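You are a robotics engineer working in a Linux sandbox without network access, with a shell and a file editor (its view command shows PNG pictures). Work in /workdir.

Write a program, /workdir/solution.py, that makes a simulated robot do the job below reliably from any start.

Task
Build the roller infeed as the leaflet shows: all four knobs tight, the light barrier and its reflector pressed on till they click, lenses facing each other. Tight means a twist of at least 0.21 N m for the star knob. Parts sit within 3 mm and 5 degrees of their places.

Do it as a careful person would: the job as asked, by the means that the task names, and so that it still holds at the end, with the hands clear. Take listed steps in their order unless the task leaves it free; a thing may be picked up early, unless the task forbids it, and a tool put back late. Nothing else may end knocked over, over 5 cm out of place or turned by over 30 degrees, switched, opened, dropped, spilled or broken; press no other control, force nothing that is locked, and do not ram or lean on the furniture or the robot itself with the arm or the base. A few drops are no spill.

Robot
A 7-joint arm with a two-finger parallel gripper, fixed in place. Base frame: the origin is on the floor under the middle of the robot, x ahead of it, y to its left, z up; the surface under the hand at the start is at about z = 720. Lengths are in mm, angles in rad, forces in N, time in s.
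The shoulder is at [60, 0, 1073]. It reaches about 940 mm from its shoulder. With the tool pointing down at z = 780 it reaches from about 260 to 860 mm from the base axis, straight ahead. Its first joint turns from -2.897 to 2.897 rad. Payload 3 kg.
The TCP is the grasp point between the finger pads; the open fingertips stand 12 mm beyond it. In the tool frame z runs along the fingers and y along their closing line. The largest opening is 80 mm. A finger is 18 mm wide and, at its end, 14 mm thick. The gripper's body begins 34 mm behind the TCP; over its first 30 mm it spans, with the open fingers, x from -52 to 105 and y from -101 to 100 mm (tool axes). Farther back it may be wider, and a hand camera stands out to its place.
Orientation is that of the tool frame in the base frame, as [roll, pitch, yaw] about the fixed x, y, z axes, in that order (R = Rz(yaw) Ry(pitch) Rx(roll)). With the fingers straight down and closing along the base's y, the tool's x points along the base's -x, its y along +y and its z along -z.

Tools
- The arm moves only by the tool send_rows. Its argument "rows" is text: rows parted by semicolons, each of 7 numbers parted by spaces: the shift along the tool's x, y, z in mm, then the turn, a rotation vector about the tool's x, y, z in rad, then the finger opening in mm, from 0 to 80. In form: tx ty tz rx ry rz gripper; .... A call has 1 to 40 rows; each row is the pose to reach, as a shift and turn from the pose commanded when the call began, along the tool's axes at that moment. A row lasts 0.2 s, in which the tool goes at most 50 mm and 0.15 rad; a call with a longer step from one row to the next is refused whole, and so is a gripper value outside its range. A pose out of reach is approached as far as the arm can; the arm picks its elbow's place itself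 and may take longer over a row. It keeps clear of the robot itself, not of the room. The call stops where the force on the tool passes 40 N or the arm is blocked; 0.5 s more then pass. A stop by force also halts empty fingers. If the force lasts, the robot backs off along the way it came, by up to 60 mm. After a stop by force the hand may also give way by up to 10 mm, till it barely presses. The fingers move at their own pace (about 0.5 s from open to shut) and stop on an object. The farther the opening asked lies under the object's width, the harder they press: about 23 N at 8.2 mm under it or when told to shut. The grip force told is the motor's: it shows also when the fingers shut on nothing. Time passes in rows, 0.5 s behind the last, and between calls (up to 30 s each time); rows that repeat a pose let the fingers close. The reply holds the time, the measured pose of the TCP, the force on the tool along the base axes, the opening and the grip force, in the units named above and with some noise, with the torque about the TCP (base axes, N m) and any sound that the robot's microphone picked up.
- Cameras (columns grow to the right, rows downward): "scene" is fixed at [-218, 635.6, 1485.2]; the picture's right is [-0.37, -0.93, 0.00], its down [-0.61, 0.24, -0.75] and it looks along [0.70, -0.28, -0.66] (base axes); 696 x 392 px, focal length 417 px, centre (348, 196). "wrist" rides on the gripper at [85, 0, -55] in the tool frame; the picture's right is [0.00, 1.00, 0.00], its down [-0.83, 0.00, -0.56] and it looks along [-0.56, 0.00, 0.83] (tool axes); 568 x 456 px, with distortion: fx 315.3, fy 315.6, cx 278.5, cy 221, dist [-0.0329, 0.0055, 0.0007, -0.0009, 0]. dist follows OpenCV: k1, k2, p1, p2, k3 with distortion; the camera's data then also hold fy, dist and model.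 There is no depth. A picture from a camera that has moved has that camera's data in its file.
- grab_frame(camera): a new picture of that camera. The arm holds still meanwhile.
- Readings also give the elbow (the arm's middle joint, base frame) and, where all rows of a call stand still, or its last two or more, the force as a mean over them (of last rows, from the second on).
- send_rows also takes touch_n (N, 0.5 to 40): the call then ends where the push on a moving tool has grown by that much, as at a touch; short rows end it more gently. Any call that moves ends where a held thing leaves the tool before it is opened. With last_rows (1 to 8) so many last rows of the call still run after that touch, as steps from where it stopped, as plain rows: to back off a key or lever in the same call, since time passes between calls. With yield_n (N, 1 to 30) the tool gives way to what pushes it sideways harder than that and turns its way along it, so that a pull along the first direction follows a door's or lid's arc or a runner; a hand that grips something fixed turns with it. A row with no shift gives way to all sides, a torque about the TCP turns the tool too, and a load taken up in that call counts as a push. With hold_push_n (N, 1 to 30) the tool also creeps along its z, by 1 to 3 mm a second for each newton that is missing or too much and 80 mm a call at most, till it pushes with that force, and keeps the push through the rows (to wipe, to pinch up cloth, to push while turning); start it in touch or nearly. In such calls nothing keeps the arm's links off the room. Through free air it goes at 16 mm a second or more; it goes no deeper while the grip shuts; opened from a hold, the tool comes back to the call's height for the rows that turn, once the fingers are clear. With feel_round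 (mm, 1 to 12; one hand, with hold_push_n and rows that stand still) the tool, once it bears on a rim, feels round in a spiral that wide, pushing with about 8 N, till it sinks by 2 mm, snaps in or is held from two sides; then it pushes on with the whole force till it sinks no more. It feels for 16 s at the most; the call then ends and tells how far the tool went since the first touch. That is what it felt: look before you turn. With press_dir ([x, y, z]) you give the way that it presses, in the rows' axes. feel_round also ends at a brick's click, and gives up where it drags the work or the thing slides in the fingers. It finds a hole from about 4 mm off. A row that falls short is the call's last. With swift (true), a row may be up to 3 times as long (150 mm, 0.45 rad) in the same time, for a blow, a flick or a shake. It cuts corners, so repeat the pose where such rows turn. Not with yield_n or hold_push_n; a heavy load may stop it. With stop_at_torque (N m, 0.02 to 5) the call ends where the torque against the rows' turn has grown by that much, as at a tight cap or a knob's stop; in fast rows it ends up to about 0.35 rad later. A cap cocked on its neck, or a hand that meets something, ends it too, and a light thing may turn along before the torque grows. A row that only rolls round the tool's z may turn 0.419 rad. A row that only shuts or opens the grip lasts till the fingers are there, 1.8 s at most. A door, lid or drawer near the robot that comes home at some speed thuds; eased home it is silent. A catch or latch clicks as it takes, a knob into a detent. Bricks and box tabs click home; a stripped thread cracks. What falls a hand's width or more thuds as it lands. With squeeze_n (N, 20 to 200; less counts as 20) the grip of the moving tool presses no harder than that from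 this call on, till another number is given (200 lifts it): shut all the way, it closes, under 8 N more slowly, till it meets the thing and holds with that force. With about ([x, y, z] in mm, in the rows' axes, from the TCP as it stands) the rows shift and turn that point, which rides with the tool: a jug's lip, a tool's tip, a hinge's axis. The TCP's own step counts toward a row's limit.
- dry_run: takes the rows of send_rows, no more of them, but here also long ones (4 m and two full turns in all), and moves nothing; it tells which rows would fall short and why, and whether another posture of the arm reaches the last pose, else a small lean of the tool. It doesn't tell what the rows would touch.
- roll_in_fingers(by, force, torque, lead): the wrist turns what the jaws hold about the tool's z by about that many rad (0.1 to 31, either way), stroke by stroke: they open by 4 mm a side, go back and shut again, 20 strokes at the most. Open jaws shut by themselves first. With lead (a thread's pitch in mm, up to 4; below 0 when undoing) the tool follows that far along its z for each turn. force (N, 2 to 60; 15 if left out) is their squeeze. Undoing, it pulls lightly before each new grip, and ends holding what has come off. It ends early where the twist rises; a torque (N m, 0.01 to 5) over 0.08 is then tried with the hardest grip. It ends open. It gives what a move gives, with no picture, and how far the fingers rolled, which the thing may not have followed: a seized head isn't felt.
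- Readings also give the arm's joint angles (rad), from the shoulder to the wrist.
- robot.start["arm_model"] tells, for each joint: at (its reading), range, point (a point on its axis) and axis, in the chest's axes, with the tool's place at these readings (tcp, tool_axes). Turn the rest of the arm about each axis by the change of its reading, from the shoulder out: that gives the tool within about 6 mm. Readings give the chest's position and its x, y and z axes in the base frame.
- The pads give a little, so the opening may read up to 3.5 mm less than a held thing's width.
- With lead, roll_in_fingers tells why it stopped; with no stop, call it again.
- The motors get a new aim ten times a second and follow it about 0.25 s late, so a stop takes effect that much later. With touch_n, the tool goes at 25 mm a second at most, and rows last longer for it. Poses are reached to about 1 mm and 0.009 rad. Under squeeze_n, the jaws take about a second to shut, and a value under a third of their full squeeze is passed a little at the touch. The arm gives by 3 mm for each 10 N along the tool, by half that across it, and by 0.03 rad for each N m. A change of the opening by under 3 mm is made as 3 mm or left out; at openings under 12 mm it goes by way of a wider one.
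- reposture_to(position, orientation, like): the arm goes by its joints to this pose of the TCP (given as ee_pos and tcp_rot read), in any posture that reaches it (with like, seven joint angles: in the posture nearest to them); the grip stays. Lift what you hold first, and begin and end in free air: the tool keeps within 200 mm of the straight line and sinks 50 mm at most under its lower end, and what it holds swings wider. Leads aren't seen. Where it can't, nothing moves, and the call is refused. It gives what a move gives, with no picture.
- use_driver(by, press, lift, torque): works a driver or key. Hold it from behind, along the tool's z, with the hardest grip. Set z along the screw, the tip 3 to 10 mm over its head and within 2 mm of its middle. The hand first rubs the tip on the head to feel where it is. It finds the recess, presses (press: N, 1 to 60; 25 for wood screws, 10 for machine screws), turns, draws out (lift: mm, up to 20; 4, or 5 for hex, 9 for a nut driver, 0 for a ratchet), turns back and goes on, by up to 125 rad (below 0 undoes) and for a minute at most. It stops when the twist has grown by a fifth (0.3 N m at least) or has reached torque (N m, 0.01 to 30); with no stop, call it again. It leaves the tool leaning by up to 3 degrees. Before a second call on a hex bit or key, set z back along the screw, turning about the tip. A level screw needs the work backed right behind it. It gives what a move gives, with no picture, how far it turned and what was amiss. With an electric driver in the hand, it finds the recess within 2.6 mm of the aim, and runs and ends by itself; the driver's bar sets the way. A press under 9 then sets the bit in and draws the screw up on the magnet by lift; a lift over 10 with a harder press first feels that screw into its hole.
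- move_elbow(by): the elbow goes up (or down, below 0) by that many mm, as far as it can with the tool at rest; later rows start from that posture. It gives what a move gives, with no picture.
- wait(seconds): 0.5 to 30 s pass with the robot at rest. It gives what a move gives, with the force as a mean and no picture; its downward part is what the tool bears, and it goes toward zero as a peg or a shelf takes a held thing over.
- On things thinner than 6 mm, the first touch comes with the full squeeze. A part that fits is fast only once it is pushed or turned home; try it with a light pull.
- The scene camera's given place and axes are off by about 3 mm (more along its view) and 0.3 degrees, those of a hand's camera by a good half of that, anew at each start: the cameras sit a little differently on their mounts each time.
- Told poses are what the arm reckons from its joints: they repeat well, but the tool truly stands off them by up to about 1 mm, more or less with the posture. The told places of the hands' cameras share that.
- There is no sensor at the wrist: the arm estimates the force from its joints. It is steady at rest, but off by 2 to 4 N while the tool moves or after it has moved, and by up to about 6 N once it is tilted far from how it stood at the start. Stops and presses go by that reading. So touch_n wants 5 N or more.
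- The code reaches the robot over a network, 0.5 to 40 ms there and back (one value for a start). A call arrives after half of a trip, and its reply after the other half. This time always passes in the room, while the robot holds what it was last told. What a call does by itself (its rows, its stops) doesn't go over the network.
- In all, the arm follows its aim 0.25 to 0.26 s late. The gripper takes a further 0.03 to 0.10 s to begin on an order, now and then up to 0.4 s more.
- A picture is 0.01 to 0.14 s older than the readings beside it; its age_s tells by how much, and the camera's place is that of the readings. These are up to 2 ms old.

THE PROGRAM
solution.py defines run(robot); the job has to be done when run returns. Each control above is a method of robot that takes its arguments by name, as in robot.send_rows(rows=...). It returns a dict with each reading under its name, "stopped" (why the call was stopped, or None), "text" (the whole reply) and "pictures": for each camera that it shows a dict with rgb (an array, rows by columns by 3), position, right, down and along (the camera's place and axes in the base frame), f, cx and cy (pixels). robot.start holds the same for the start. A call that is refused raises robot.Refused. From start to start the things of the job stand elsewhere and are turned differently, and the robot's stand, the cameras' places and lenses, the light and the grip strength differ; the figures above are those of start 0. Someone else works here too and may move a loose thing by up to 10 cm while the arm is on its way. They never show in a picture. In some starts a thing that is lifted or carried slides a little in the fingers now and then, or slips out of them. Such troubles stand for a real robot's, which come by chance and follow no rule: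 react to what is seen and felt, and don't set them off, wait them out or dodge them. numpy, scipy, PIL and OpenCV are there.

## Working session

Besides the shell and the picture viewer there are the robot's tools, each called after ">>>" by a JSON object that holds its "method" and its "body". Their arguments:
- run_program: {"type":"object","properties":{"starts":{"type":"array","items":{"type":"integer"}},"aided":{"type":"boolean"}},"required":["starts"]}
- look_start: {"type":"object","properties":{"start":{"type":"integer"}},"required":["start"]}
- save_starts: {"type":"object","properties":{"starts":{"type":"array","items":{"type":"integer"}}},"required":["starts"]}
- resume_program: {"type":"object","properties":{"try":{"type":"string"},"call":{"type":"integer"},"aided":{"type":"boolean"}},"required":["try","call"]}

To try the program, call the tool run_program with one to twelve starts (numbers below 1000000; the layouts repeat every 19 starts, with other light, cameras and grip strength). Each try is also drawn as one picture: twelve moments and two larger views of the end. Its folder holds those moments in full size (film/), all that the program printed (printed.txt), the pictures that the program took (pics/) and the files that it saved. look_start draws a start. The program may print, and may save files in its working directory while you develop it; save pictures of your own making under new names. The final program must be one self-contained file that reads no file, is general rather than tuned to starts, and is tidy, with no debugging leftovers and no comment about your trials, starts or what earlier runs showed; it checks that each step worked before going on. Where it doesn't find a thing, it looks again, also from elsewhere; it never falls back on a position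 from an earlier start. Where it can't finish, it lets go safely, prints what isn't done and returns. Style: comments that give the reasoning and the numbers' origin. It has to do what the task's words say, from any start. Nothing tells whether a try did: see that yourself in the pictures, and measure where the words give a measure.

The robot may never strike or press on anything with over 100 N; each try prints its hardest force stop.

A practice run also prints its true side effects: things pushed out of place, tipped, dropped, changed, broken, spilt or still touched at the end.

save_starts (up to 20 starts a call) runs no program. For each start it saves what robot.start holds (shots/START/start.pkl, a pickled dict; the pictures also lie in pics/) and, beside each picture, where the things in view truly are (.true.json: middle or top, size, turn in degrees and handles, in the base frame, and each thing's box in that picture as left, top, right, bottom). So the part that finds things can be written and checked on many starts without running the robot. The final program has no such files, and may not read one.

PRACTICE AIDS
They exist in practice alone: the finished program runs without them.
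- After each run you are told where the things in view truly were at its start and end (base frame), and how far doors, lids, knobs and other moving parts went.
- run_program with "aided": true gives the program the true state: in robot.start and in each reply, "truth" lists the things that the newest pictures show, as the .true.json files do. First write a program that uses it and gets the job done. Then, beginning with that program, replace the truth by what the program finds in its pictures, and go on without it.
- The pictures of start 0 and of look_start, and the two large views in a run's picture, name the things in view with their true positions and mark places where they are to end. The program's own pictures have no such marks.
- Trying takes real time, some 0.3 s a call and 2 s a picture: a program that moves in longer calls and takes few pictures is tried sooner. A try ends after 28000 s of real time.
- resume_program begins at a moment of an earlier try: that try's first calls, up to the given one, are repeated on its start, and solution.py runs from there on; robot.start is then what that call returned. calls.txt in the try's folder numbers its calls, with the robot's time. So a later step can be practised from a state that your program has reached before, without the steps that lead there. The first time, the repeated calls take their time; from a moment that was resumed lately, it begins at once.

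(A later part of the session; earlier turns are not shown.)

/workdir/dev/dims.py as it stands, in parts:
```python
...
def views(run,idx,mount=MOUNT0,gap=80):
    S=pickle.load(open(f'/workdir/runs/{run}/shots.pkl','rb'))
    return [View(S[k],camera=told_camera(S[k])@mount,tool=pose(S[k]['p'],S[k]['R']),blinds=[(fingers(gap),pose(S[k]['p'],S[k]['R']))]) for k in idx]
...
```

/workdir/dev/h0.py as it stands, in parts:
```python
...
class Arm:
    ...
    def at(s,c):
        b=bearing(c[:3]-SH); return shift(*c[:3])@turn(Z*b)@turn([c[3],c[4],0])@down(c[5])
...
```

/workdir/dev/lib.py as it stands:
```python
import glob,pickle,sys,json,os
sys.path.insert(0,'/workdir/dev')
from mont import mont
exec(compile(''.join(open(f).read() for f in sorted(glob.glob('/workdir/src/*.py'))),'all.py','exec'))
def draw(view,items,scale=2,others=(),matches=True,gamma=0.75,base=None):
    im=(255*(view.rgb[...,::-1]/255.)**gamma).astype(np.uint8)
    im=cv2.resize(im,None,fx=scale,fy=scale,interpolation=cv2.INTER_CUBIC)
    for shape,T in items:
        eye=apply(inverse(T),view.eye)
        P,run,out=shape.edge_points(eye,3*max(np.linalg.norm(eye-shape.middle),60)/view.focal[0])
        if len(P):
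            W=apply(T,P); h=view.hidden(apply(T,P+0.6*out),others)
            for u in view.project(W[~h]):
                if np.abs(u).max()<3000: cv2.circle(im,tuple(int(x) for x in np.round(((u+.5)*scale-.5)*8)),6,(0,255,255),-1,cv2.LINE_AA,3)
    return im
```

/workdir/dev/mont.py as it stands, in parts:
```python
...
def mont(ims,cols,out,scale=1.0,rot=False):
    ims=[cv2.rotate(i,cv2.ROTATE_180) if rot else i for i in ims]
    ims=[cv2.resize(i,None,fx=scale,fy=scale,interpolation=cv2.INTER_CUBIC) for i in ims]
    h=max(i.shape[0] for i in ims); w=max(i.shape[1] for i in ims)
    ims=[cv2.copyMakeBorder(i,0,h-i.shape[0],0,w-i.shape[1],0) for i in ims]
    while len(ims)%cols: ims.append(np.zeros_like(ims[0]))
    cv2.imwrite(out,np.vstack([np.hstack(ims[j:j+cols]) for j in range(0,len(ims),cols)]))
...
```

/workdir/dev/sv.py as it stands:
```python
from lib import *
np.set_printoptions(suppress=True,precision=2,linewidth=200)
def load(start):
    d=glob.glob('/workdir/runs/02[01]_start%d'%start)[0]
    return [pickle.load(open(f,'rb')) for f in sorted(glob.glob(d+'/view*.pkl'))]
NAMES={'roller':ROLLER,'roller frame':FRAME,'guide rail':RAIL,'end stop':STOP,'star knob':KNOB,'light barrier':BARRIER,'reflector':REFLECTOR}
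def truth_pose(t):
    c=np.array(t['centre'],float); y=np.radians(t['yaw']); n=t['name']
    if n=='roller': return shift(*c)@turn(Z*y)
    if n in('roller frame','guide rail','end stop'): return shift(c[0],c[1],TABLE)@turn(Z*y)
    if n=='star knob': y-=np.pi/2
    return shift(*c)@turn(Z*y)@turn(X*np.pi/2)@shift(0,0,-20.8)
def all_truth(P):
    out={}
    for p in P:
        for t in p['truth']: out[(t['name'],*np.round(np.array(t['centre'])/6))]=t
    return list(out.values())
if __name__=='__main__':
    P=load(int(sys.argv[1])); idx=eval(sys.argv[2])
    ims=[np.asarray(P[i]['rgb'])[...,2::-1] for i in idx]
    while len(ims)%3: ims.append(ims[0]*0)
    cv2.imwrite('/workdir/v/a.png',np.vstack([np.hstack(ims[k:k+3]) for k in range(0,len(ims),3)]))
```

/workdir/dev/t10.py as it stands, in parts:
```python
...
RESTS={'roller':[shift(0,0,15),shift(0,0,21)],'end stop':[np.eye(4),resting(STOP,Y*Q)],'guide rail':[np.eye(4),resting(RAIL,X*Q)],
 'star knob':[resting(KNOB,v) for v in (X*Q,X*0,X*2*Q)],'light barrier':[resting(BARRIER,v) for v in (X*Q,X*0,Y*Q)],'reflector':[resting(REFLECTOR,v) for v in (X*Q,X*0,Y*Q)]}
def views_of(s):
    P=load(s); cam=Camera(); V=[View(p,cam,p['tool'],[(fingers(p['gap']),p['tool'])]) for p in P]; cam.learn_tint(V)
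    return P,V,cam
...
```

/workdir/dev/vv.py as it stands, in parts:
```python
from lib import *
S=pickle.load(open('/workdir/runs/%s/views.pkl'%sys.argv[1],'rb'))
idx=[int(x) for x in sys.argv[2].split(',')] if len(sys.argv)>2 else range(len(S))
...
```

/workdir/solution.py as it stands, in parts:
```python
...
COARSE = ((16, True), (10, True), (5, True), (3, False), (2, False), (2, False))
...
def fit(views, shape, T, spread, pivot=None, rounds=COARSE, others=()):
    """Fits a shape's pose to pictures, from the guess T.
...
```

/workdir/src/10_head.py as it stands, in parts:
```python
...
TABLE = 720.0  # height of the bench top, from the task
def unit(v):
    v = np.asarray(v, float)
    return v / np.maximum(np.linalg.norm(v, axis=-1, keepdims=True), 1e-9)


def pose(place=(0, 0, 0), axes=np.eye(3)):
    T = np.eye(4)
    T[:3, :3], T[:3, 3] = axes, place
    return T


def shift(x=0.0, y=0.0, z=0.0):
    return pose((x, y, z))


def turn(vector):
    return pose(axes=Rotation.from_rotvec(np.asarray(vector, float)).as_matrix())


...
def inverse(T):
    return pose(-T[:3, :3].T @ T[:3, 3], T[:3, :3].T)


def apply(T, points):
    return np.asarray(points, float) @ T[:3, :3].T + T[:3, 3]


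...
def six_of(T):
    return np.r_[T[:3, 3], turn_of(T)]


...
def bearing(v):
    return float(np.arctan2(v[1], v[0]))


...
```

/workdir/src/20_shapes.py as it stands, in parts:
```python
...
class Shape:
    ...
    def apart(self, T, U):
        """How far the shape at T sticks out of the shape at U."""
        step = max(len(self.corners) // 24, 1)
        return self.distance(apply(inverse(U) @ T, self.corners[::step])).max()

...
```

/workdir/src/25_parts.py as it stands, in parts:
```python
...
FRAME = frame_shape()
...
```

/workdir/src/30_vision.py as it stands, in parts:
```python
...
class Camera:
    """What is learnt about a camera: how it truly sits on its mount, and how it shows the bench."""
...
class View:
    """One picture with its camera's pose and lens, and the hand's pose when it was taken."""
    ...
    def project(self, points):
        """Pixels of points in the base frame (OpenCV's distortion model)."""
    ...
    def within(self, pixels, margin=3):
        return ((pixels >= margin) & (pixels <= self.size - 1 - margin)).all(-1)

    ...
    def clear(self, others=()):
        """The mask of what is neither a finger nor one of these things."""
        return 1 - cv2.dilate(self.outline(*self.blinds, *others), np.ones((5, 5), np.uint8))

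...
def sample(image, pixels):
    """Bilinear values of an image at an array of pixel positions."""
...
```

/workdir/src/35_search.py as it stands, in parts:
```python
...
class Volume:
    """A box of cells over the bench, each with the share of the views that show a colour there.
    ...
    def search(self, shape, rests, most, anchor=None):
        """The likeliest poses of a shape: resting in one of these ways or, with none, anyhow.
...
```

```bash
cd /workdir/dev; cat > t11.py <<'E'
from t10 import *
CNT={'roller':6,'end stop':1,'guide rail':2,'star knob':4,'light barrier':1,'reflector':1}
SH=np.array([60.,0,1073])
def setup(s):
    P,V,cam=views_of(s); F,cam.mount=pickle.load(open('/tmp/cal%d.pkl'%s,'rb')); B=shift(F[0,3],F[1,3],TABLE)@turn(Z*bearing(F[:3,0]))
    if B[:3,1]@(B[:3,3]-SH)<0: B=B@turn(Z*np.pi)
    return P,V,cam,F,B
if __name__=='__main__':
  for s in eval(sys.argv[1]):
    P,V,cam,F,B=setup(s); tr=all_truth(P); S=V[0:8:2]+V[8:12]; known=[(FRAME,F)]
    for name in (eval(sys.argv[2]) if len(sys.argv)>2 else CNT):
        shape=NAMES[name]; t0=time.time()
        C=Volume(S,shape.colour,(B@shift(40,-30,0),(1150,720,72)),4,known).search(shape,RESTS[name],CNT[name]*2+3); t1=time.time(); out=[]
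        TT=[truth_pose(t) for t in tr if t['name']==name]; hit=set()
        for T,sc in C:
            T2,q,n=fit(S,shape,T,[6,6,3,.03,.03,.3],rounds=COARSE[1:],others=known)
            d=[shape.apart(T2,U) for U in TT]; k=int(np.argmin(d))
            if d[k]<4: hit.add(k)
            out.append('%s%.2f/%.2f/%d'%('*' if d[k]<4 else '?' if d[k]<25 else ' ',sc,q,n))
        print(s,name[:9],'%d/%d'%(len(hit),CNT[name]),'%.1f %.1f'%(t1-t0,time.time()-t1),*out)
E
python t11.py 'range(20,24)'
```

```text
20 roller 0/6 1.1 1.7 ?0.73/0.74/213 ?0.73/0.75/216 ?0.72/0.77/242 ?0.70/0.72/142 ?0.69/0.68/123 ?0.68/0.61/185 ?0.67/0.74/146 ?0.64/0.64/126 ?0.62/0.67/121 ?0.62/0.74/213 ?0.62/0.67/122 ?0.61/0.59/106 ?0.61/0.73/236 ?0.61/0.77/255 ?0.61/0.76/241
20 end stop 1/1 0.9 0.5 *0.65/0.84/225 *0.65/0.82/221 *0.63/0.83/222  0.56/0.59/142 *0.52/0.81/216
20 guide rai 0/2 0.9 1.0 ?0.64/0.51/365 ?0.64/0.79/642 ?0.63/0.72/551  0.61/0.43/341  0.59/0.42/333  0.59/0.44/306  0.56/0.67/280
20 star knob 2/4 1.2 1.2 *0.75/0.88/132 *0.73/0.81/136 ?0.72/0.42/66 ?0.71/0.78/96 ?0.69/0.77/95 ?0.69/0.29/37 ?0.67/0.36/28 *0.66/0.81/136 ?0.66/0.80/67 ?0.63/0.39/63 ?0.60/0.79/66
20 light bar 1/1 1.0 0.5 ?0.74/0.52/85 ?0.70/0.50/57  0.67/0.32/19 *0.67/0.66/109 ?0.66/0.61/73
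20 reflector 0/1 0.9 0.4 ?0.85/0.92/128 ?0.83/0.38/55 ?0.78/0.32/48 ?0.77/0.93/127 ?0.76/0.91/126
21 roller 2/6 1.0 1.8 *0.71/0.78/245 ?0.70/0.80/227 ?0.70/0.78/260 *0.68/0.76/242 *0.68/0.79/248 ?0.65/0.65/179 ?0.64/0.79/221 ?0.64/0.64/193 *0.63/0.78/245 ?0.63/0.82/153 *0.62/0.78/247 ?0.62/0.64/189 *0.62/0.79/249 ?0.61/0.79/263 *0.61/0.81/248
21 end stop 1/1 1.0 0.5 *0.63/0.91/384 *0.58/0.89/377 *0.54/0.89/376  0.48/0.45/166 *0.46/0.90/378
21 guide rai 1/2 0.9 1.0 ?0.64/0.69/758 ?0.60/0.65/396 ?0.59/0.51/586 *0.59/0.77/469 ?0.58/0.40/251 ?0.57/0.45/265  0.56/0.73/814
21 star knob 4/4 1.2 1.2 *0.75/0.86/107 ?0.75/0.41/76 *0.73/0.92/122 *0.71/0.93/111 *0.71/0.87/156 ?0.67/0.34/43 ?0.66/0.42/57 ?0.64/0.50/69 ?0.64/0.35/52 ?0.63/0.42/63 ?0.62/0.47/56
21 light bar 1/1 1.0 0.5 *0.72/0.67/129 ?0.70/0.41/76 *0.69/0.67/129 ?0.68/0.47/90  0.67/0.23/15
21 reflector 1/1 1.0 0.5 *0.82/0.96/95 ?0.79/0.51/51 ?0.77/0.44/44 *0.76/0.96/94 ?0.73/0.36/34
22 roller 0/6 1.2 1.8 ?0.73/0.85/217 ?0.71/0.83/220 ?0.70/0.81/208 ?0.69/0.81/138 ?0.69/0.80/207 ?0.68/0.77/180 ?0.68/0.78/200 ?0.68/0.82/139 ?0.67/0.79/243 ?0.67/0.81/235 ?0.65/0.79/211 ?0.65/0.77/179 ?0.63/0.73/188 ?0.63/0.83/257 ?0.62/0.78/135
22 end stop 1/1 1.1 0.7  0.47/0.20/100  0.47/0.20/99 *0.46/0.81/446  0.45/0.16/84  0.45/0.19/106
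22 guide rai 1/2 1.0 0.8 *0.60/0.97/580  0.58/0.48/229  0.57/0.52/522  0.57/0.44/232 *0.57/0.98/582 ?0.56/0.79/487 ?0.56/0.28/142
22 star knob 3/4 1.0 1.3 ?0.73/0.36/77 *0.73/0.81/164 ?0.73/0.34/50 *0.72/0.85/126 *0.70/0.85/104 ?0.66/0.36/43 *0.65/0.85/126 *0.63/0.81/164 ?0.62/0.38/46 ?0.61/0.43/80 ?0.60/0.35/79
22 light bar 0/1 0.9 0.4  0.62/0.43/63 ?0.62/0.41/56  0.60/0.39/49  0.60/0.48/70 ?0.59/0.59/74
22 reflector 1/1 1.0 0.4 *0.75/0.86/61 *0.75/0.86/62 ?0.74/0.38/26 ?0.73/0.43/30 ?0.71/0.43/31
23 roller 3/6 1.0 1.8 ?0.71/0.79/239 *0.70/0.82/235 ?0.67/0.62/171 ?0.66/0.79/218 *0.65/0.79/233 ?0.65/0.83/235 *0.64/0.81/226 ?0.62/0.81/230 *0.62/0.82/238 ?0.62/0.79/239 ?0.61/0.64/181 ?0.61/0.77/228 ?0.61/0.79/229 ?0.60/0.59/155 ?0.59/0.79/222
23 end stop 1/1 0.9 0.5 *0.72/0.93/334 *0.70/0.93/333 *0.68/0.93/338 *0.62/0.93/337 ?0.56/0.66/226
23 guide rai 2/2 0.9 0.9 *0.65/0.92/800 *0.64/0.76/685 *0.63/0.91/468 ?0.62/0.73/377 *0.62/0.81/425 ?0.60/0.41/399 ?0.60/0.72/644
23 star knob 4/4 1.0 1.2 *0.77/0.86/179 *0.73/0.88/128 *0.70/0.93/75 ?0.67/0.44/60 ?0.65/0.35/55 *0.65/0.89/121 ?0.63/0.38/82 ?0.63/0.39/35 ?0.62/0.31/48 ?0.62/0.45/64 ?0.62/0.40/34
23 light bar 1/1 0.9 0.5 ?0.76/0.47/60 *0.71/0.62/120 ?0.67/0.37/65 ?0.67/0.34/64 ?0.66/0.52/93
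23 reflector 1/1 1.0 0.5 *0.85/0.96/130 ?0.81/0.53/73 *0.79/0.96/129 ?0.78/0.51/70 *0.78/0.96/130
```

```bash
cd /workdir/dev; cat > t12.py <<'E'
from t11 import *
s=int(sys.argv[1]); name=sys.argv[2]
P,V,cam,F,B=setup(s); tr=all_truth(P); S=V[0:8:2]+V[8:12]; known=[(FRAME,F)]
shape=NAMES[name]
C=Volume(S,shape.colour,(B@shift(40,-30,0),(1150,720,72)),4,known).search(shape,RESTS[name],CNT[name]*2+3); R=[]
TT=[truth_pose(t) for t in tr if t['name']==name]
for T,sc in C:
    T2,q,n=fit(S,shape,T,[6,6,3,.03,.03,.3],rounds=COARSE[1:],others=known)
    U=min(TT,key=lambda U:np.linalg.norm((U-T2)[:3,3])); print(sc.round(2),round(q,2),n,six_of(inverse(U)@T),six_of(inverse(U)@T2)); R.append((shape,T2))
mont([draw(V[i],R[:int(sys.argv[4])]) for i in eval(sys.argv[3])],2,'/workdir/v/a.png')
E
python t12.py 22 roller '[6,8]' 6;python t12.py 20 reflector '[0,11]' 1;  python t12.py 22 roller '[6,8]' 6 >/dev/null
```

```text
0.73 0.85 217 [-1.16  8.19 -6.    0.    0.    3.12] [-0.62  0.69 -4.98  0.    0.09  3.14]
0.71 0.83 220 [ 1.26  7.85 -6.    0.    0.   -0.04] [ 0.78  1.14 -3.93 -0.07 -0.01 -0.02]
0.7 0.81 208 [ 1.39  0.72 -6.    0.    0.    0.01] [-0.61  0.8  -5.26 -0.06 -0.    0.  ]
0.69 0.81 138 [-0.09 -0.69 -6.    0.    0.    0.06] [-1.51  1.18 -6.12 -0.06 -0.    0.  ]
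0.69 0.8 207 [-0.95  0.79 -6.    0.    0.    0.11] [-0.6   0.79 -5.24 -0.06 -0.    0.  ]
0.68 0.77 180 [2.03 2.42 0.   0.   0.   3.07] [ 1.87  1.45 -3.73 -0.    0.06  3.12]
0.68 0.78 200 [ 1.84 11.42 -6.   -0.   -0.   -3.08] [ 0.24  1.11 -2.27 -0.01  0.16  3.1 ]
0.68 0.82 139 [-1.7   6.18 -6.    0.    0.    3.12] [-1.5   1.23 -6.01  0.   -0.09 -3.14]
0.67 0.79 243 [ 1.02  6.91 -6.   -0.   -0.   -2.99] [-0.42  0.87 -3.1   0.01  0.15  3.13]
0.67 0.81 235 [ 1.76 -3.63 -6.    0.    0.    0.06] [-0.06  1.47 -4.36 -0.07 -0.   -0.02]
0.65 0.79 211 [ 0.46 -1.56 -6.    0.    0.   -0.  ] [ 1.02  1.36 -4.7  -0.06 -0.01 -0.02]
0.65 0.77 179 [-2.98  1.62  6.   -0.   -0.   -3.13] [ 0.88  1.38 -2.19 -0.    0.04  3.13]
0.63 0.73 188 [ -2.99 -10.85  -6.    -0.    -0.    -3.13] [-0.56 -1.21 -4.45 -0.    0.02  3.14]
0.63 0.83 257 [-2.62 -9.76 -6.    0.    0.    3.14] [-0.34  0.93 -4.51  0.    0.09  3.13]
0.62 0.78 135 [-3.08 -7.96 -6.    0.    0.    3.14] [-1.73  1.01 -8.34 -0.    0.01  3.14]
0.85 0.92 128 [ 1.72 -0.2   0.93  0.   -0.07 -0.  ] [ 0.39 -3.49  0.32  0.01 -0.01 -0.02]
0.83 0.38 55 [-1.11  4.85 41.04 -2.17  2.17 -0.1 ] [ 3.48  6.28 42.4  -2.27  2.14 -0.03]
0.78 0.32 48 [-9.69  4.85 37.7  -1.96  1.96 -0.47] [-5.19 -0.56 42.38 -2.08  2.06 -0.26]
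0.77 0.93 127 [-10.58  -0.2    4.28   0.     0.36   0.  ] [ 0.42 -3.46  0.34  0.01 -0.01 -0.02]
0.76 0.91 126 [ 6.93 -0.2  44.2   0.   -2.93 -0.  ] [ 0.05 -3.98 41.76  0.03  3.13  0.01]
```

View /workdir/v/a.png

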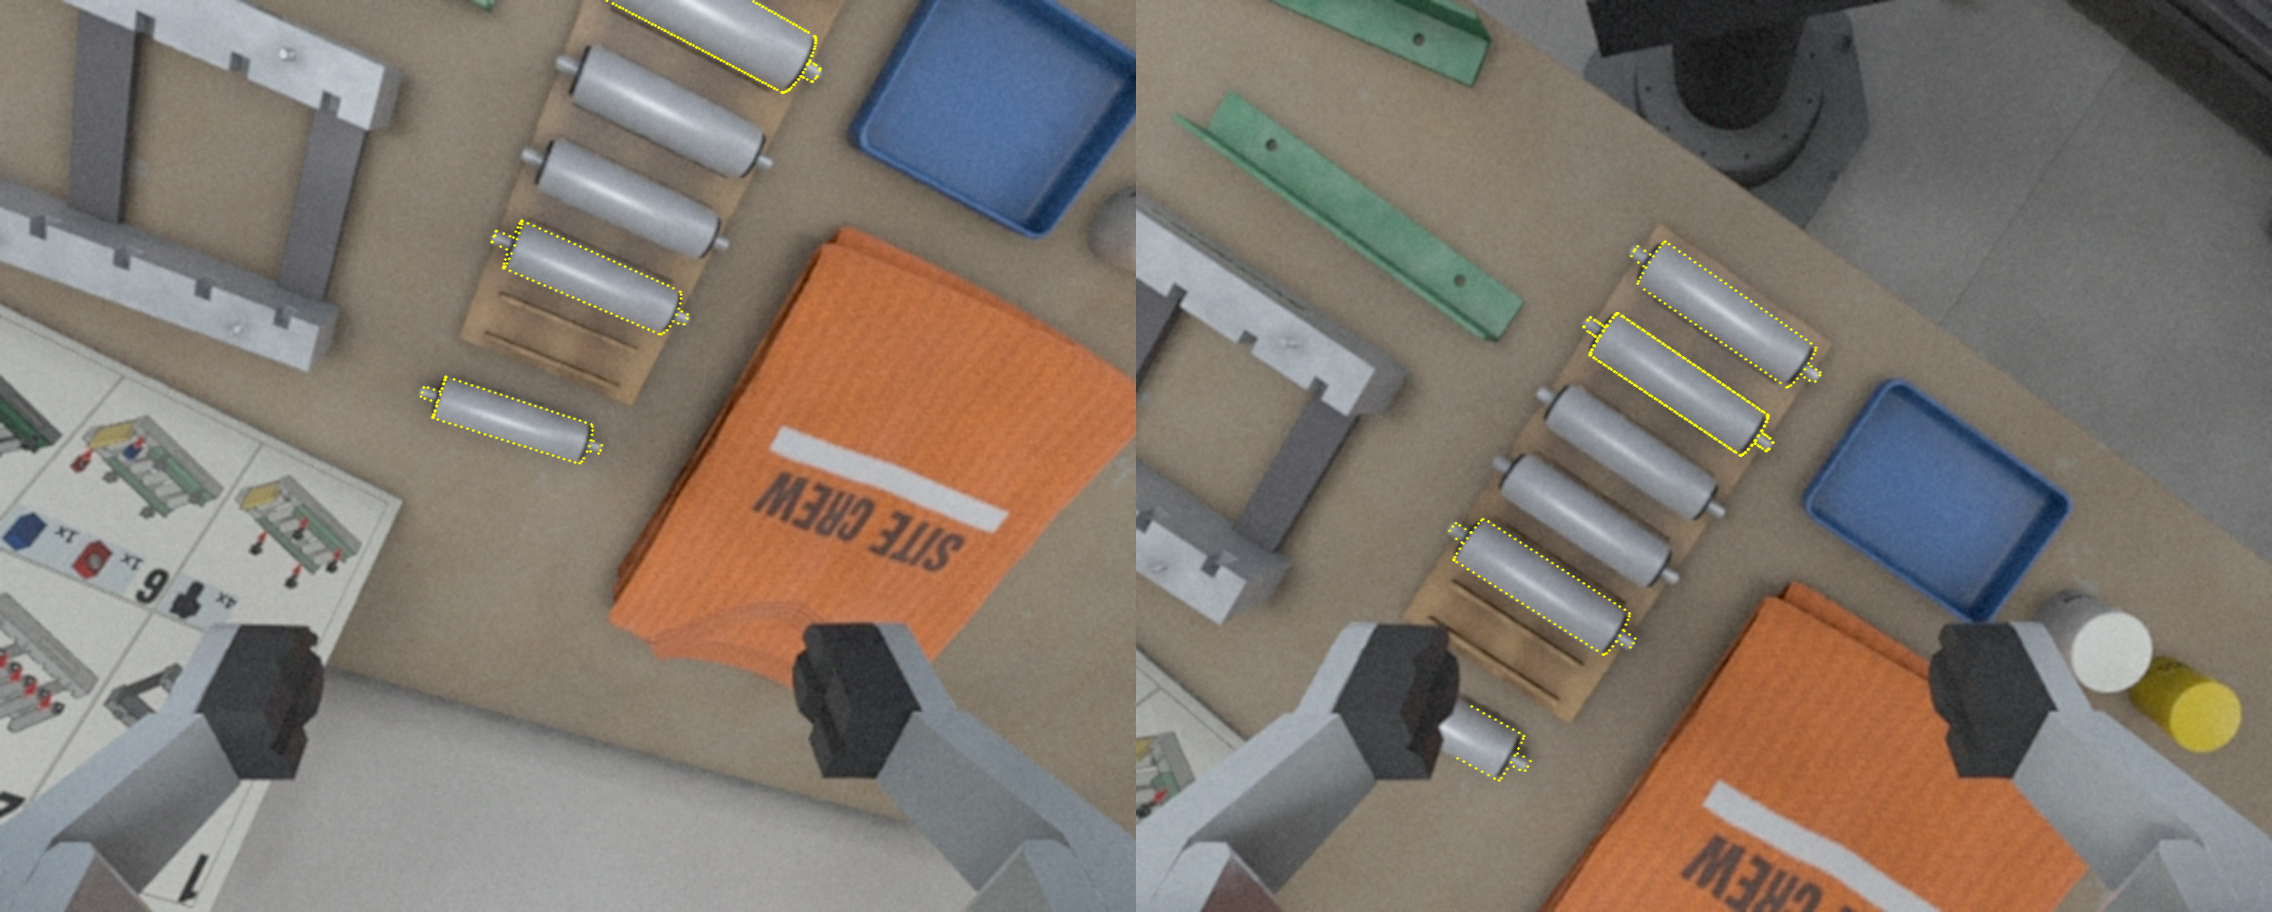

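```bash
cd /workdir/dev; cat > t13.py <<'E'
from t11 import *
def stereo(left,right):
    """points seen in both"""
    w,h=left.size; f=left.focal[0]
    base=right.eye-left.eye; x=unit(base); y=unit(np.cross(left.pose[:3,2],x)); axes=np.c_[x,y,np.cross(x,y)]
    u,v=np.meshgrid(np.arange(w)-w/2,np.arange(h)-h/2); rays=np.dstack([u/f,v/f,np.ones(u.shape)])@axes.T
    ims=[];ok=[]
    for view in (left,right):
        px=view.project(view.eye+100*rays)
        ims.append(sample(cv2.GaussianBlur(view.tones[...,0],(0,0),0.7),px).astype(np.uint8)); ok.append(view.within(px)&(sample(cv2.erode(view.clear(),np.ones((15,15))),px)>0))
    pad=[cv2.copyMakeBorder(i,0,0,64,0,cv2.BORDER_REPLICATE) for i in ims]
    d=cv2.StereoSGBM_create(0,64,7,P1=200,P2=1600,disp12MaxDiff=1,uniquenessRatio=15,speckleWindowSize=150,speckleRange=1,mode=cv2.STEREO_SGBM_MODE_HH).compute(*pad)[:,64:]/16
    tex=np.abs(cv2.Sobel(ims[0],cv2.CV_32F,1,0))/8
    good=(d>5)&ok[0]&(tex>float(sys.argv[2]))&(sample(ok[1].astype(np.uint8),np.dstack([u+w/2-d,v+h/2]))>0)
    return left.eye+rays[good]*(f*np.linalg.norm(base)/d[good])[:,None]
ims=[]
for s in eval(sys.argv[1]):
    P,V,cam,F,B=setup(s); t0=time.time()
    pts=np.vstack([stereo(V[k],V[k+1]) for k in (0,2,4,6)]); p=apply(inverse(B),pts)
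    H=np.full((350,650),-50.); i=((p[:,1]+300)/2).astype(int); j=((p[:,0]+600)/2).astype(int); ok=(i>=0)&(i<350)&(j>=0)&(j<650)
    np.maximum.at(H,(i[ok],j[ok]),p[ok,2]); im=cv2.applyColorMap((H.clip(0,300)*255/300).astype(np.uint8),cv2.COLORMAP_TURBO); im[H<-20]=0
    ims.append(im[::-1].copy()); print(s,time.time()-t0,len(pts))
mont(ims,3,'/workdir/v/a.png')
E
python t13.py 'range(20,32)' 3
```

```text
20 0.5534083843231201 104137
21 0.49755096435546875 117380
22 0.4133431911468506 109688
23 0.5396430492401123 119048
24 0.4362926483154297 107897
25 0.4345378875732422 118451
26 0.4263944625854492 98393
27 0.40786170959472656 101838
28 0.43500804901123047 100206
29 0.4184699058532715 100358
30 0.4278686046600342 106592
31 0.4284489154815674 97810
```

View /workdir/v/a.png

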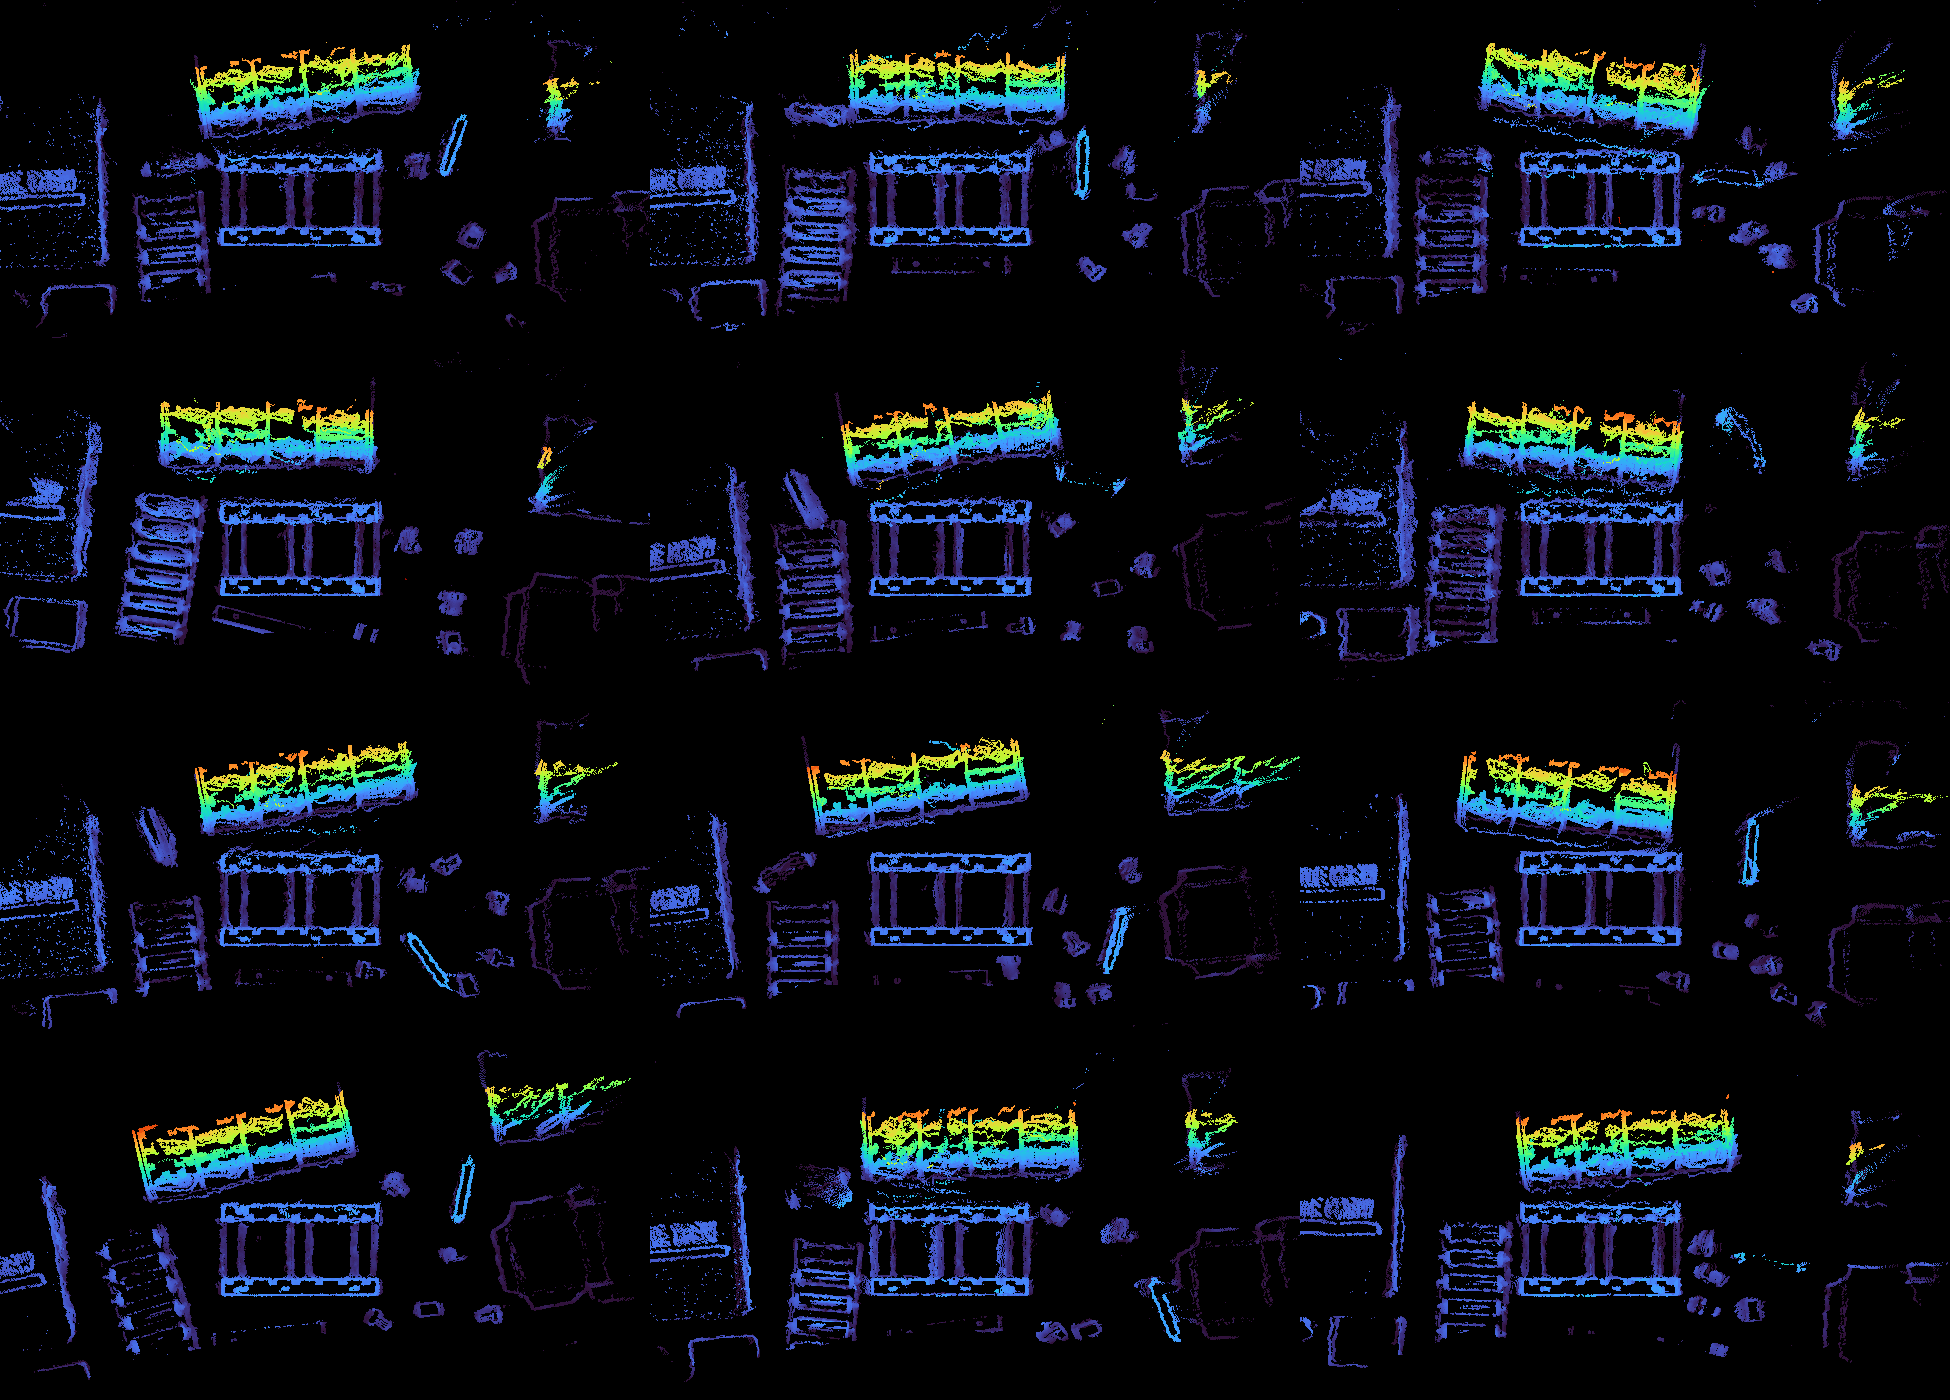

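```bash
cd /workdir/dev; cat > t14.py <<'E'
from sv import *
ims=[]
for r in sorted(glob.glob('/workdir/runs/01[5-9]*')):
    for f in sorted(glob.glob(r+'/view*.pkl')):
        p=pickle.load(open(f,'rb'))
        if not isinstance(p,dict): continue
        v=View(p,Camera())
        for t in p['truth'] or []:
            if t['name'] in('reflector','light barrier'):
                c=np.array(t['centre']); d=np.linalg.norm(c-v.eye); u=v.project(c)
                if d<200 and v.within(u,30):
                    h=int(34*315/d); im=cv2.getRectSubPix(np.ascontiguousarray(v.rgb[...,::-1]).astype(np.uint8),(2*h,2*h),tuple(map(float,u))); im=cv2.resize(im,(220,220))
                    cv2.putText(im,r[-11:-8]+' '+f[-7:-4]+p['tag'],(2,12),0,0.45,(255,255,255)); ims.append(im)
print(len(ims)); mont(ims[:48],8,'/workdir/v/a.png')
E
python t14.py
```

```text
0Traceback (most recent call last):
  File "/workdir/dev/t14.py", line 14, in <module>
    print(len(ims)); mont(ims[:48],8,'/workdir/v/a.png')
                     ~~~~^^^^^^^^^^^^^^^^^^^^^^^^^^^^^^^
  File "/workdir/dev/mont.py", line 5, in mont
    h=max(i.shape[0] for i in ims); w=max(i.shape[1] for i in ims)
ValueError: max() iterable argument is empty
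```

View /workdir/v/a.png

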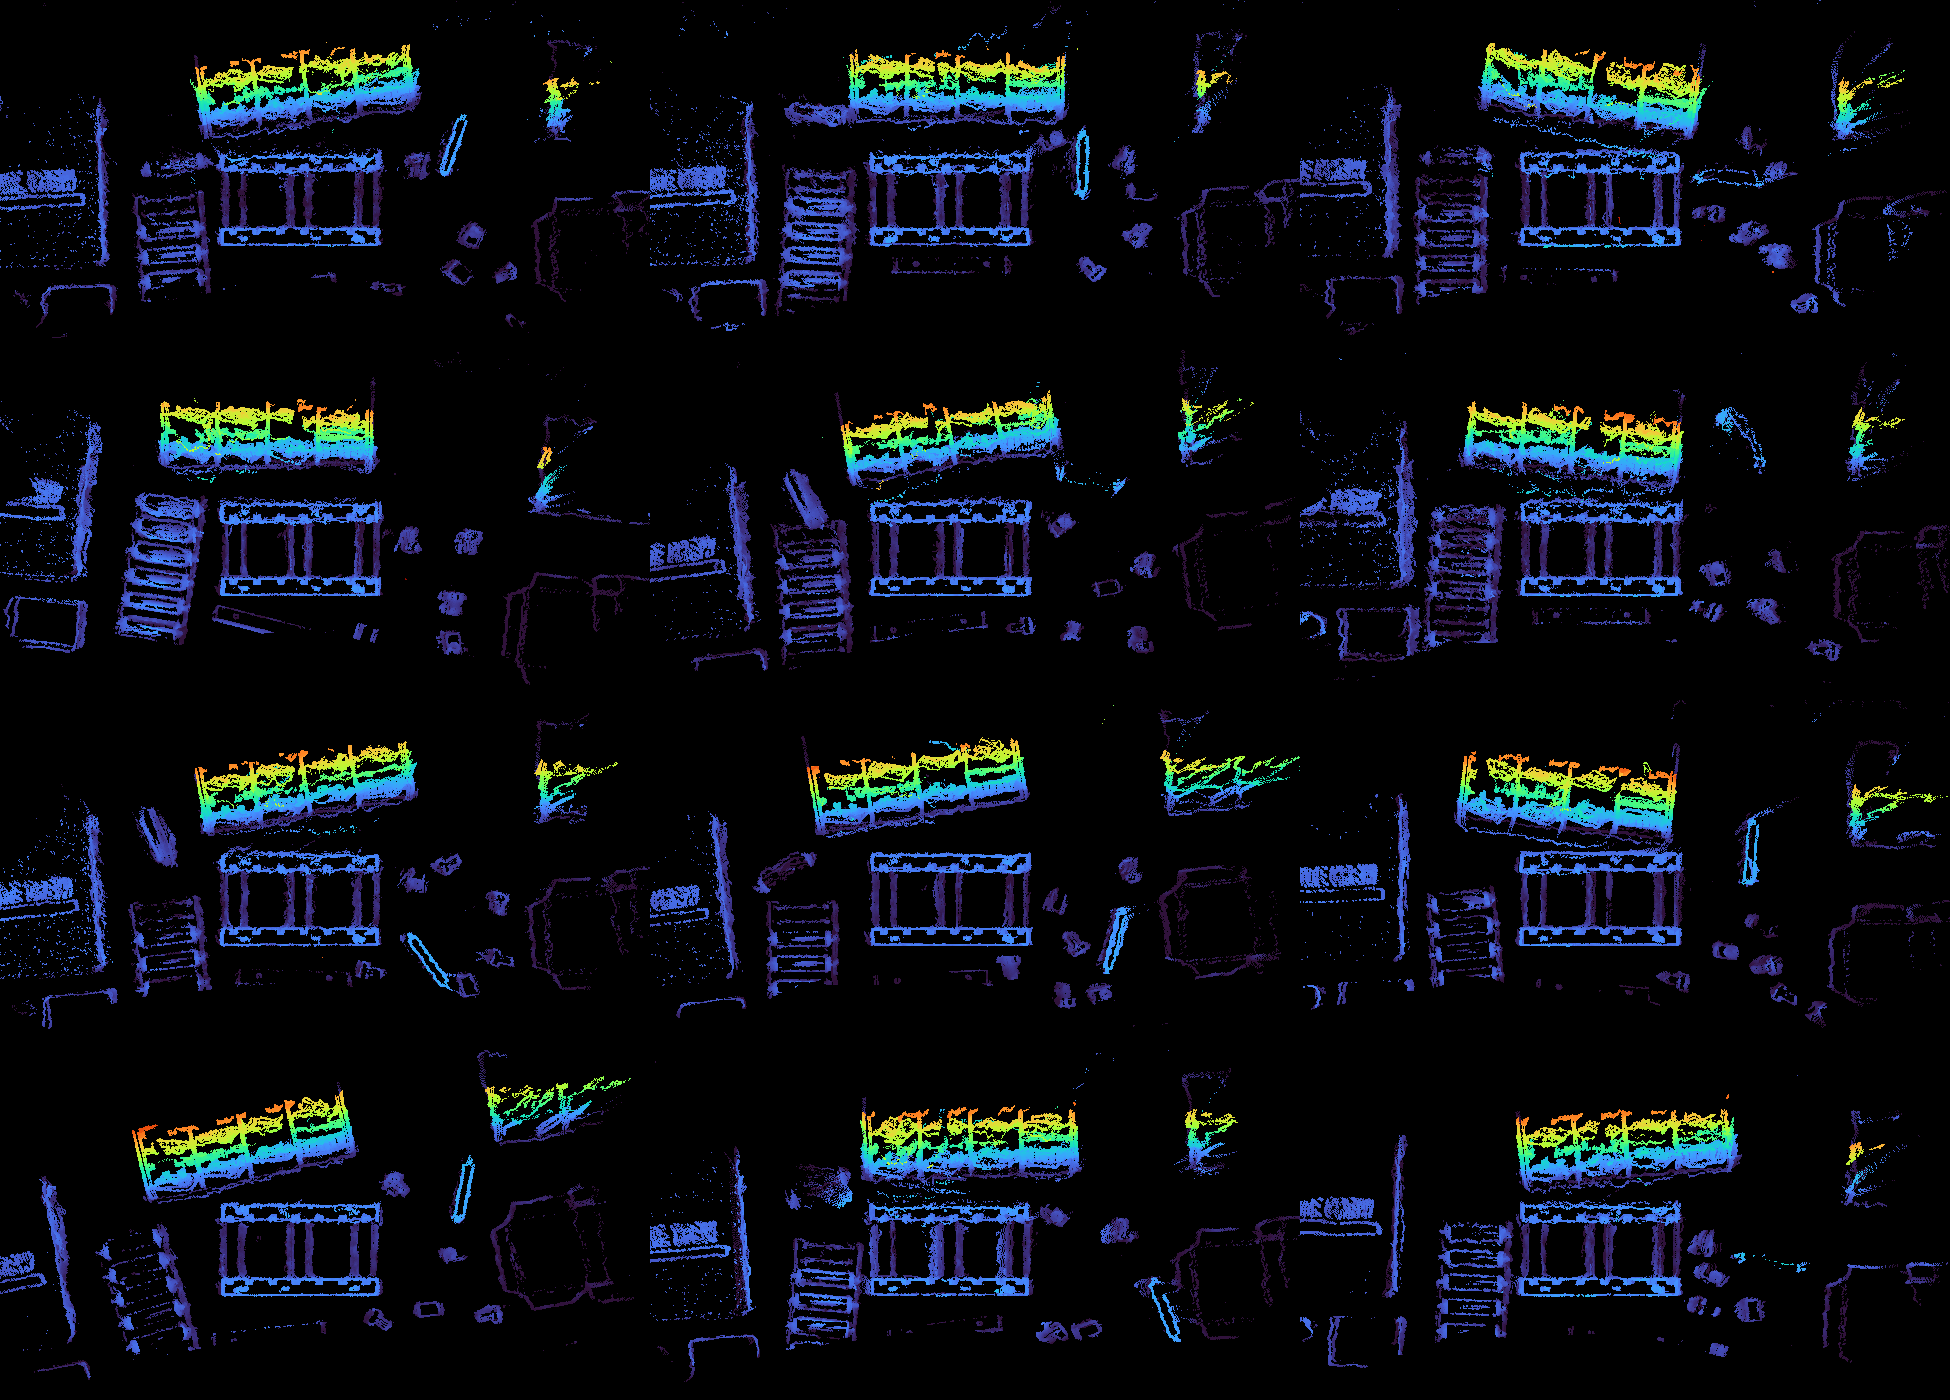

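```bash
cd /workdir/dev; ls -la ../runs/01[4-9]*/views.pkl; cat > t14.py <<'E'
from sv import *
ims=[]
for r in sorted(glob.glob('/workdir/runs/01[4-9]*')):
    if not os.path.exists(r+'/views.pkl'): continue
    for k,p in enumerate(pickle.load(open(r+'/views.pkl','rb'))):
        v=View(p,Camera())
        for t in p['truth'] or []:
            if t['name'] in('reflector','light barrier'):
                c=np.array(t['centre']); d=np.linalg.norm(c-v.eye); u=v.project(c)
                if d<175 and v.within(u,30):
                    h=int(34*315/d); im=cv2.getRectSubPix(np.ascontiguousarray(v.rgb[...,::-1]).astype(np.uint8),(2*h,2*h),tuple(map(float,u))); im=cv2.resize(im,(200,200))
                    cv2.putText(im,r[-11:-8]+' %d '%k+p['tag'],(2,12),0,0.45,(255,255,255)); ims.append(im)
print(len(ims)); mont(ims[:32],8,'/workdir/v/a.png')
E
python t14.py
```

```text
-rw-r--r-- 1 agent agent  2339640 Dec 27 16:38 ../runs/014_start19/views.pkl
-rw-r--r-- 1 agent agent 14818744 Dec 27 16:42 ../runs/015_start19/views.pkl
-rw-r--r-- 1 agent agent 17938520 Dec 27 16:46 ../runs/016_start19/views.pkl
-rw-r--r-- 1 agent agent 26517904 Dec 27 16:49 ../runs/017_start19/views.pkl
-rw-r--r-- 1 agent agent  9359178 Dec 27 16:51 ../runs/018_start19/views.pkl
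-rw-r--r-- 1 agent agent 11699030 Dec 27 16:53 ../runs/019_start19/views.pkl
27
```

View /workdir/v/a.png

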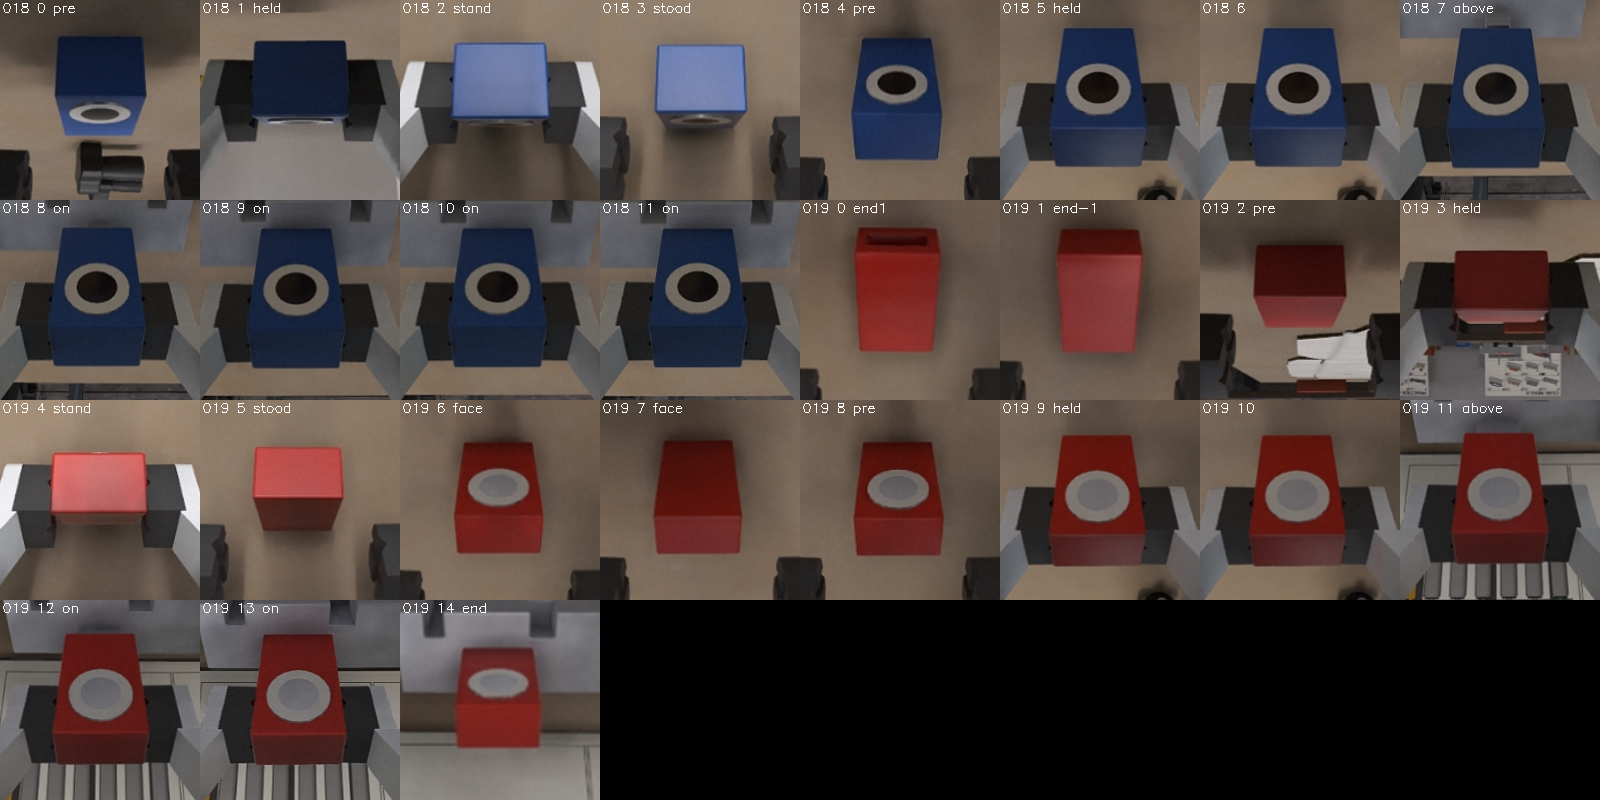

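```bash
cd /workdir; cat dev/m6.py dev/m7.py dev/m8.py | cut -c1-260; grep -h -A14 "^--- roll" runs/017*/log.txt | grep -v "^joint\|^chest\|^elbow\|^tcp_rot" | cut -c1-260 | head -60; cat runs/017*/printed.txt | cut -c1-200 | tail -42
```

```text
def run(robot):
    a=Arm(robot)
    for k in range(3):
        o=a.note(robot.roll_in_fingers(by=25,force=15,torque=0.3,lead=1.0)); print(o['text'].replace('\n',' ')[:900]); print([k for k in o if k not in robot.start]); report(a.look(),'star knob','roller frame')
def run(robot):
    a=Arm(robot)
    def yaw():
        return [(t['yaw']) for t in a.look().truth if t['name'] in('star knob','roller frame') and t['centre'][2]>745]
    home=a.aim.copy(); print(yaw())
    for T in (0.15,0.25,0.25,0.35,0.35,0.5,0.5,0.7,0.7,1.0,1.5):
        a.grip(0); y0=bearing(a.tool[:3,0]); k0=yaw()
        o=a.line(a.aim@turn(Z*0.78),rad=0.02,hold=0,stop_at_torque=T)
        print('T',T,'rot %.3f'%wrap(bearing(a.tool[:3,0])-y0),o['ft_torque'][2],a.gap,k0,yaw(),o['text'].split(']]')[-1].replace('\n',' ')[:150])
        a.grip(44); a.line(home@turn(Z*np.radians(-1-yaw()[1])))
def run(robot):
    a=Arm(robot); a.mount=M19; F=F19; a.opening=25; a.grip(40); a.line(shift(0,0,50)@a.aim)
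    others=[(RAIL,shift(-39,74,46)),(RAIL,shift(-39,-74,46)@turn(Z*np.pi))]
    T=T0('reflector',[668,12,728],-135)
    for s in (1,-1):
        h=bearing(T[:3,2]*s); a.over(shift(668,12,790)@down(h,0.0),130); a.look('end%d'%s)
    H=pick(a,REFLECTOR,T,slant([0,7,33],0.5),40,spread=(2,2,.3,.003,.003,.06),z=120,up=30)
    S=stand(a,REFLECTOR,H,np.array([455,200.]),np.radians(-45))
    for h in (np.pi/2,-np.pi/2):
        a.over(S@shift(0,0,70)@down(h),110); a.look('face')
    G=shift(0,0,34)@down(np.pi/2)
    H=pick(a,REFLECTOR,S,G,40,spread=(2,2,.3,.003,.003,.1),z=110,up=30); report(a.look(),'reflector')
    goal=shift(PEG_X,PEG_Y,46)
    H,F2=align(a,REFLECTOR,H,F,goal,15,others,z=140)
    a.line(shift(0,0,-1)@F2@goal@inverse(H),mm=2,touch_n=6); a.say('touch'); print('err',six_of(inverse(F2@goal)@a.tool@H)); report(a.look('on'),'reflector')
    o=a.follow([a.aim]*3,hold_push_n=22,feel_round=3); a.say('push'); print(o['text'].split(']]')[-1]); print('err',six_of(inverse(F2@goal)@a.tool@H)); report(a.look('on'),'reflector')
    a.line(shift(0,0,6)@a.aim,mm=2); a.say('rel'); a.grip(40); a.line(shift(0,0,80)@a.aim); a.look('end')
[-45.0, -1.0]
T 0.15 rot -0.003 -0.02 30.0 [-45.0, -1.0] [-45.0, -1.0]  stopped in row 2: the torque grew by the amount asked; the commanded pose is now the measured one
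T 0.25 rot -0.009 -0.03 30.0 [-45.0, -1.0] [-45.0, -1.0]  stopped in row 2: the torque grew by the amount asked; the commanded pose is now the measured one
T 0.25 rot -0.009 0.0 30.0 [-45.0, -1.0] [-45.0, -2.0]  stopped in row 2: the torque grew by the amount asked; the commanded pose is now the measured one
T 0.35 rot -0.013 -0.28 30.0 [-45.0, -1.0] [-45.0, -2.0]  stopped in row 3: the torque grew by the amount asked; the commanded pose is now the measured one
T 0.35 rot -0.017 -0.2 30.0 [-45.0, -2.0] [-45.0, -3.0]  stopped in row 3: the torque grew by the amount asked; the commanded pose is now the measured one
T 0.5 rot -0.351 -0.29 30.0 [-45.0, -3.0] [-45.0, -20.0]  stopped in row 20: the torque grew by the amount asked; the commanded pose is now the measured one
T 0.5 rot -0.015 -0.22 30.0 [-45.0, -20.0] [-45.0, -20.0]  stopped in row 3: the torque grew by the amount asked; the commanded pose is now the measured one
T 0.7 rot -0.030 -0.11 30.0 [-45.0, -20.0] [-45.0, -20.0]  stopped in row 4: the torque grew by the amount asked; the commanded pose is now the measured one
T 0.7 rot -0.039 0.07 30.0 [-45.0, -20.0] [-45.0, -20.0]  stopped in row 4: the torque grew by the amount asked; the commanded pose is now the measured one
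T 1.0 rot -0.197 -0.15 30.4 [-45.0, -20.0] [-45.0, -26.0]  stopped in row 12: the torque grew by the amount asked; the commanded pose is now the measured one
T 1.5 rot -0.762 0.46 30.0 [-45.0, -26.0] [-45.0, -30.0] 
```

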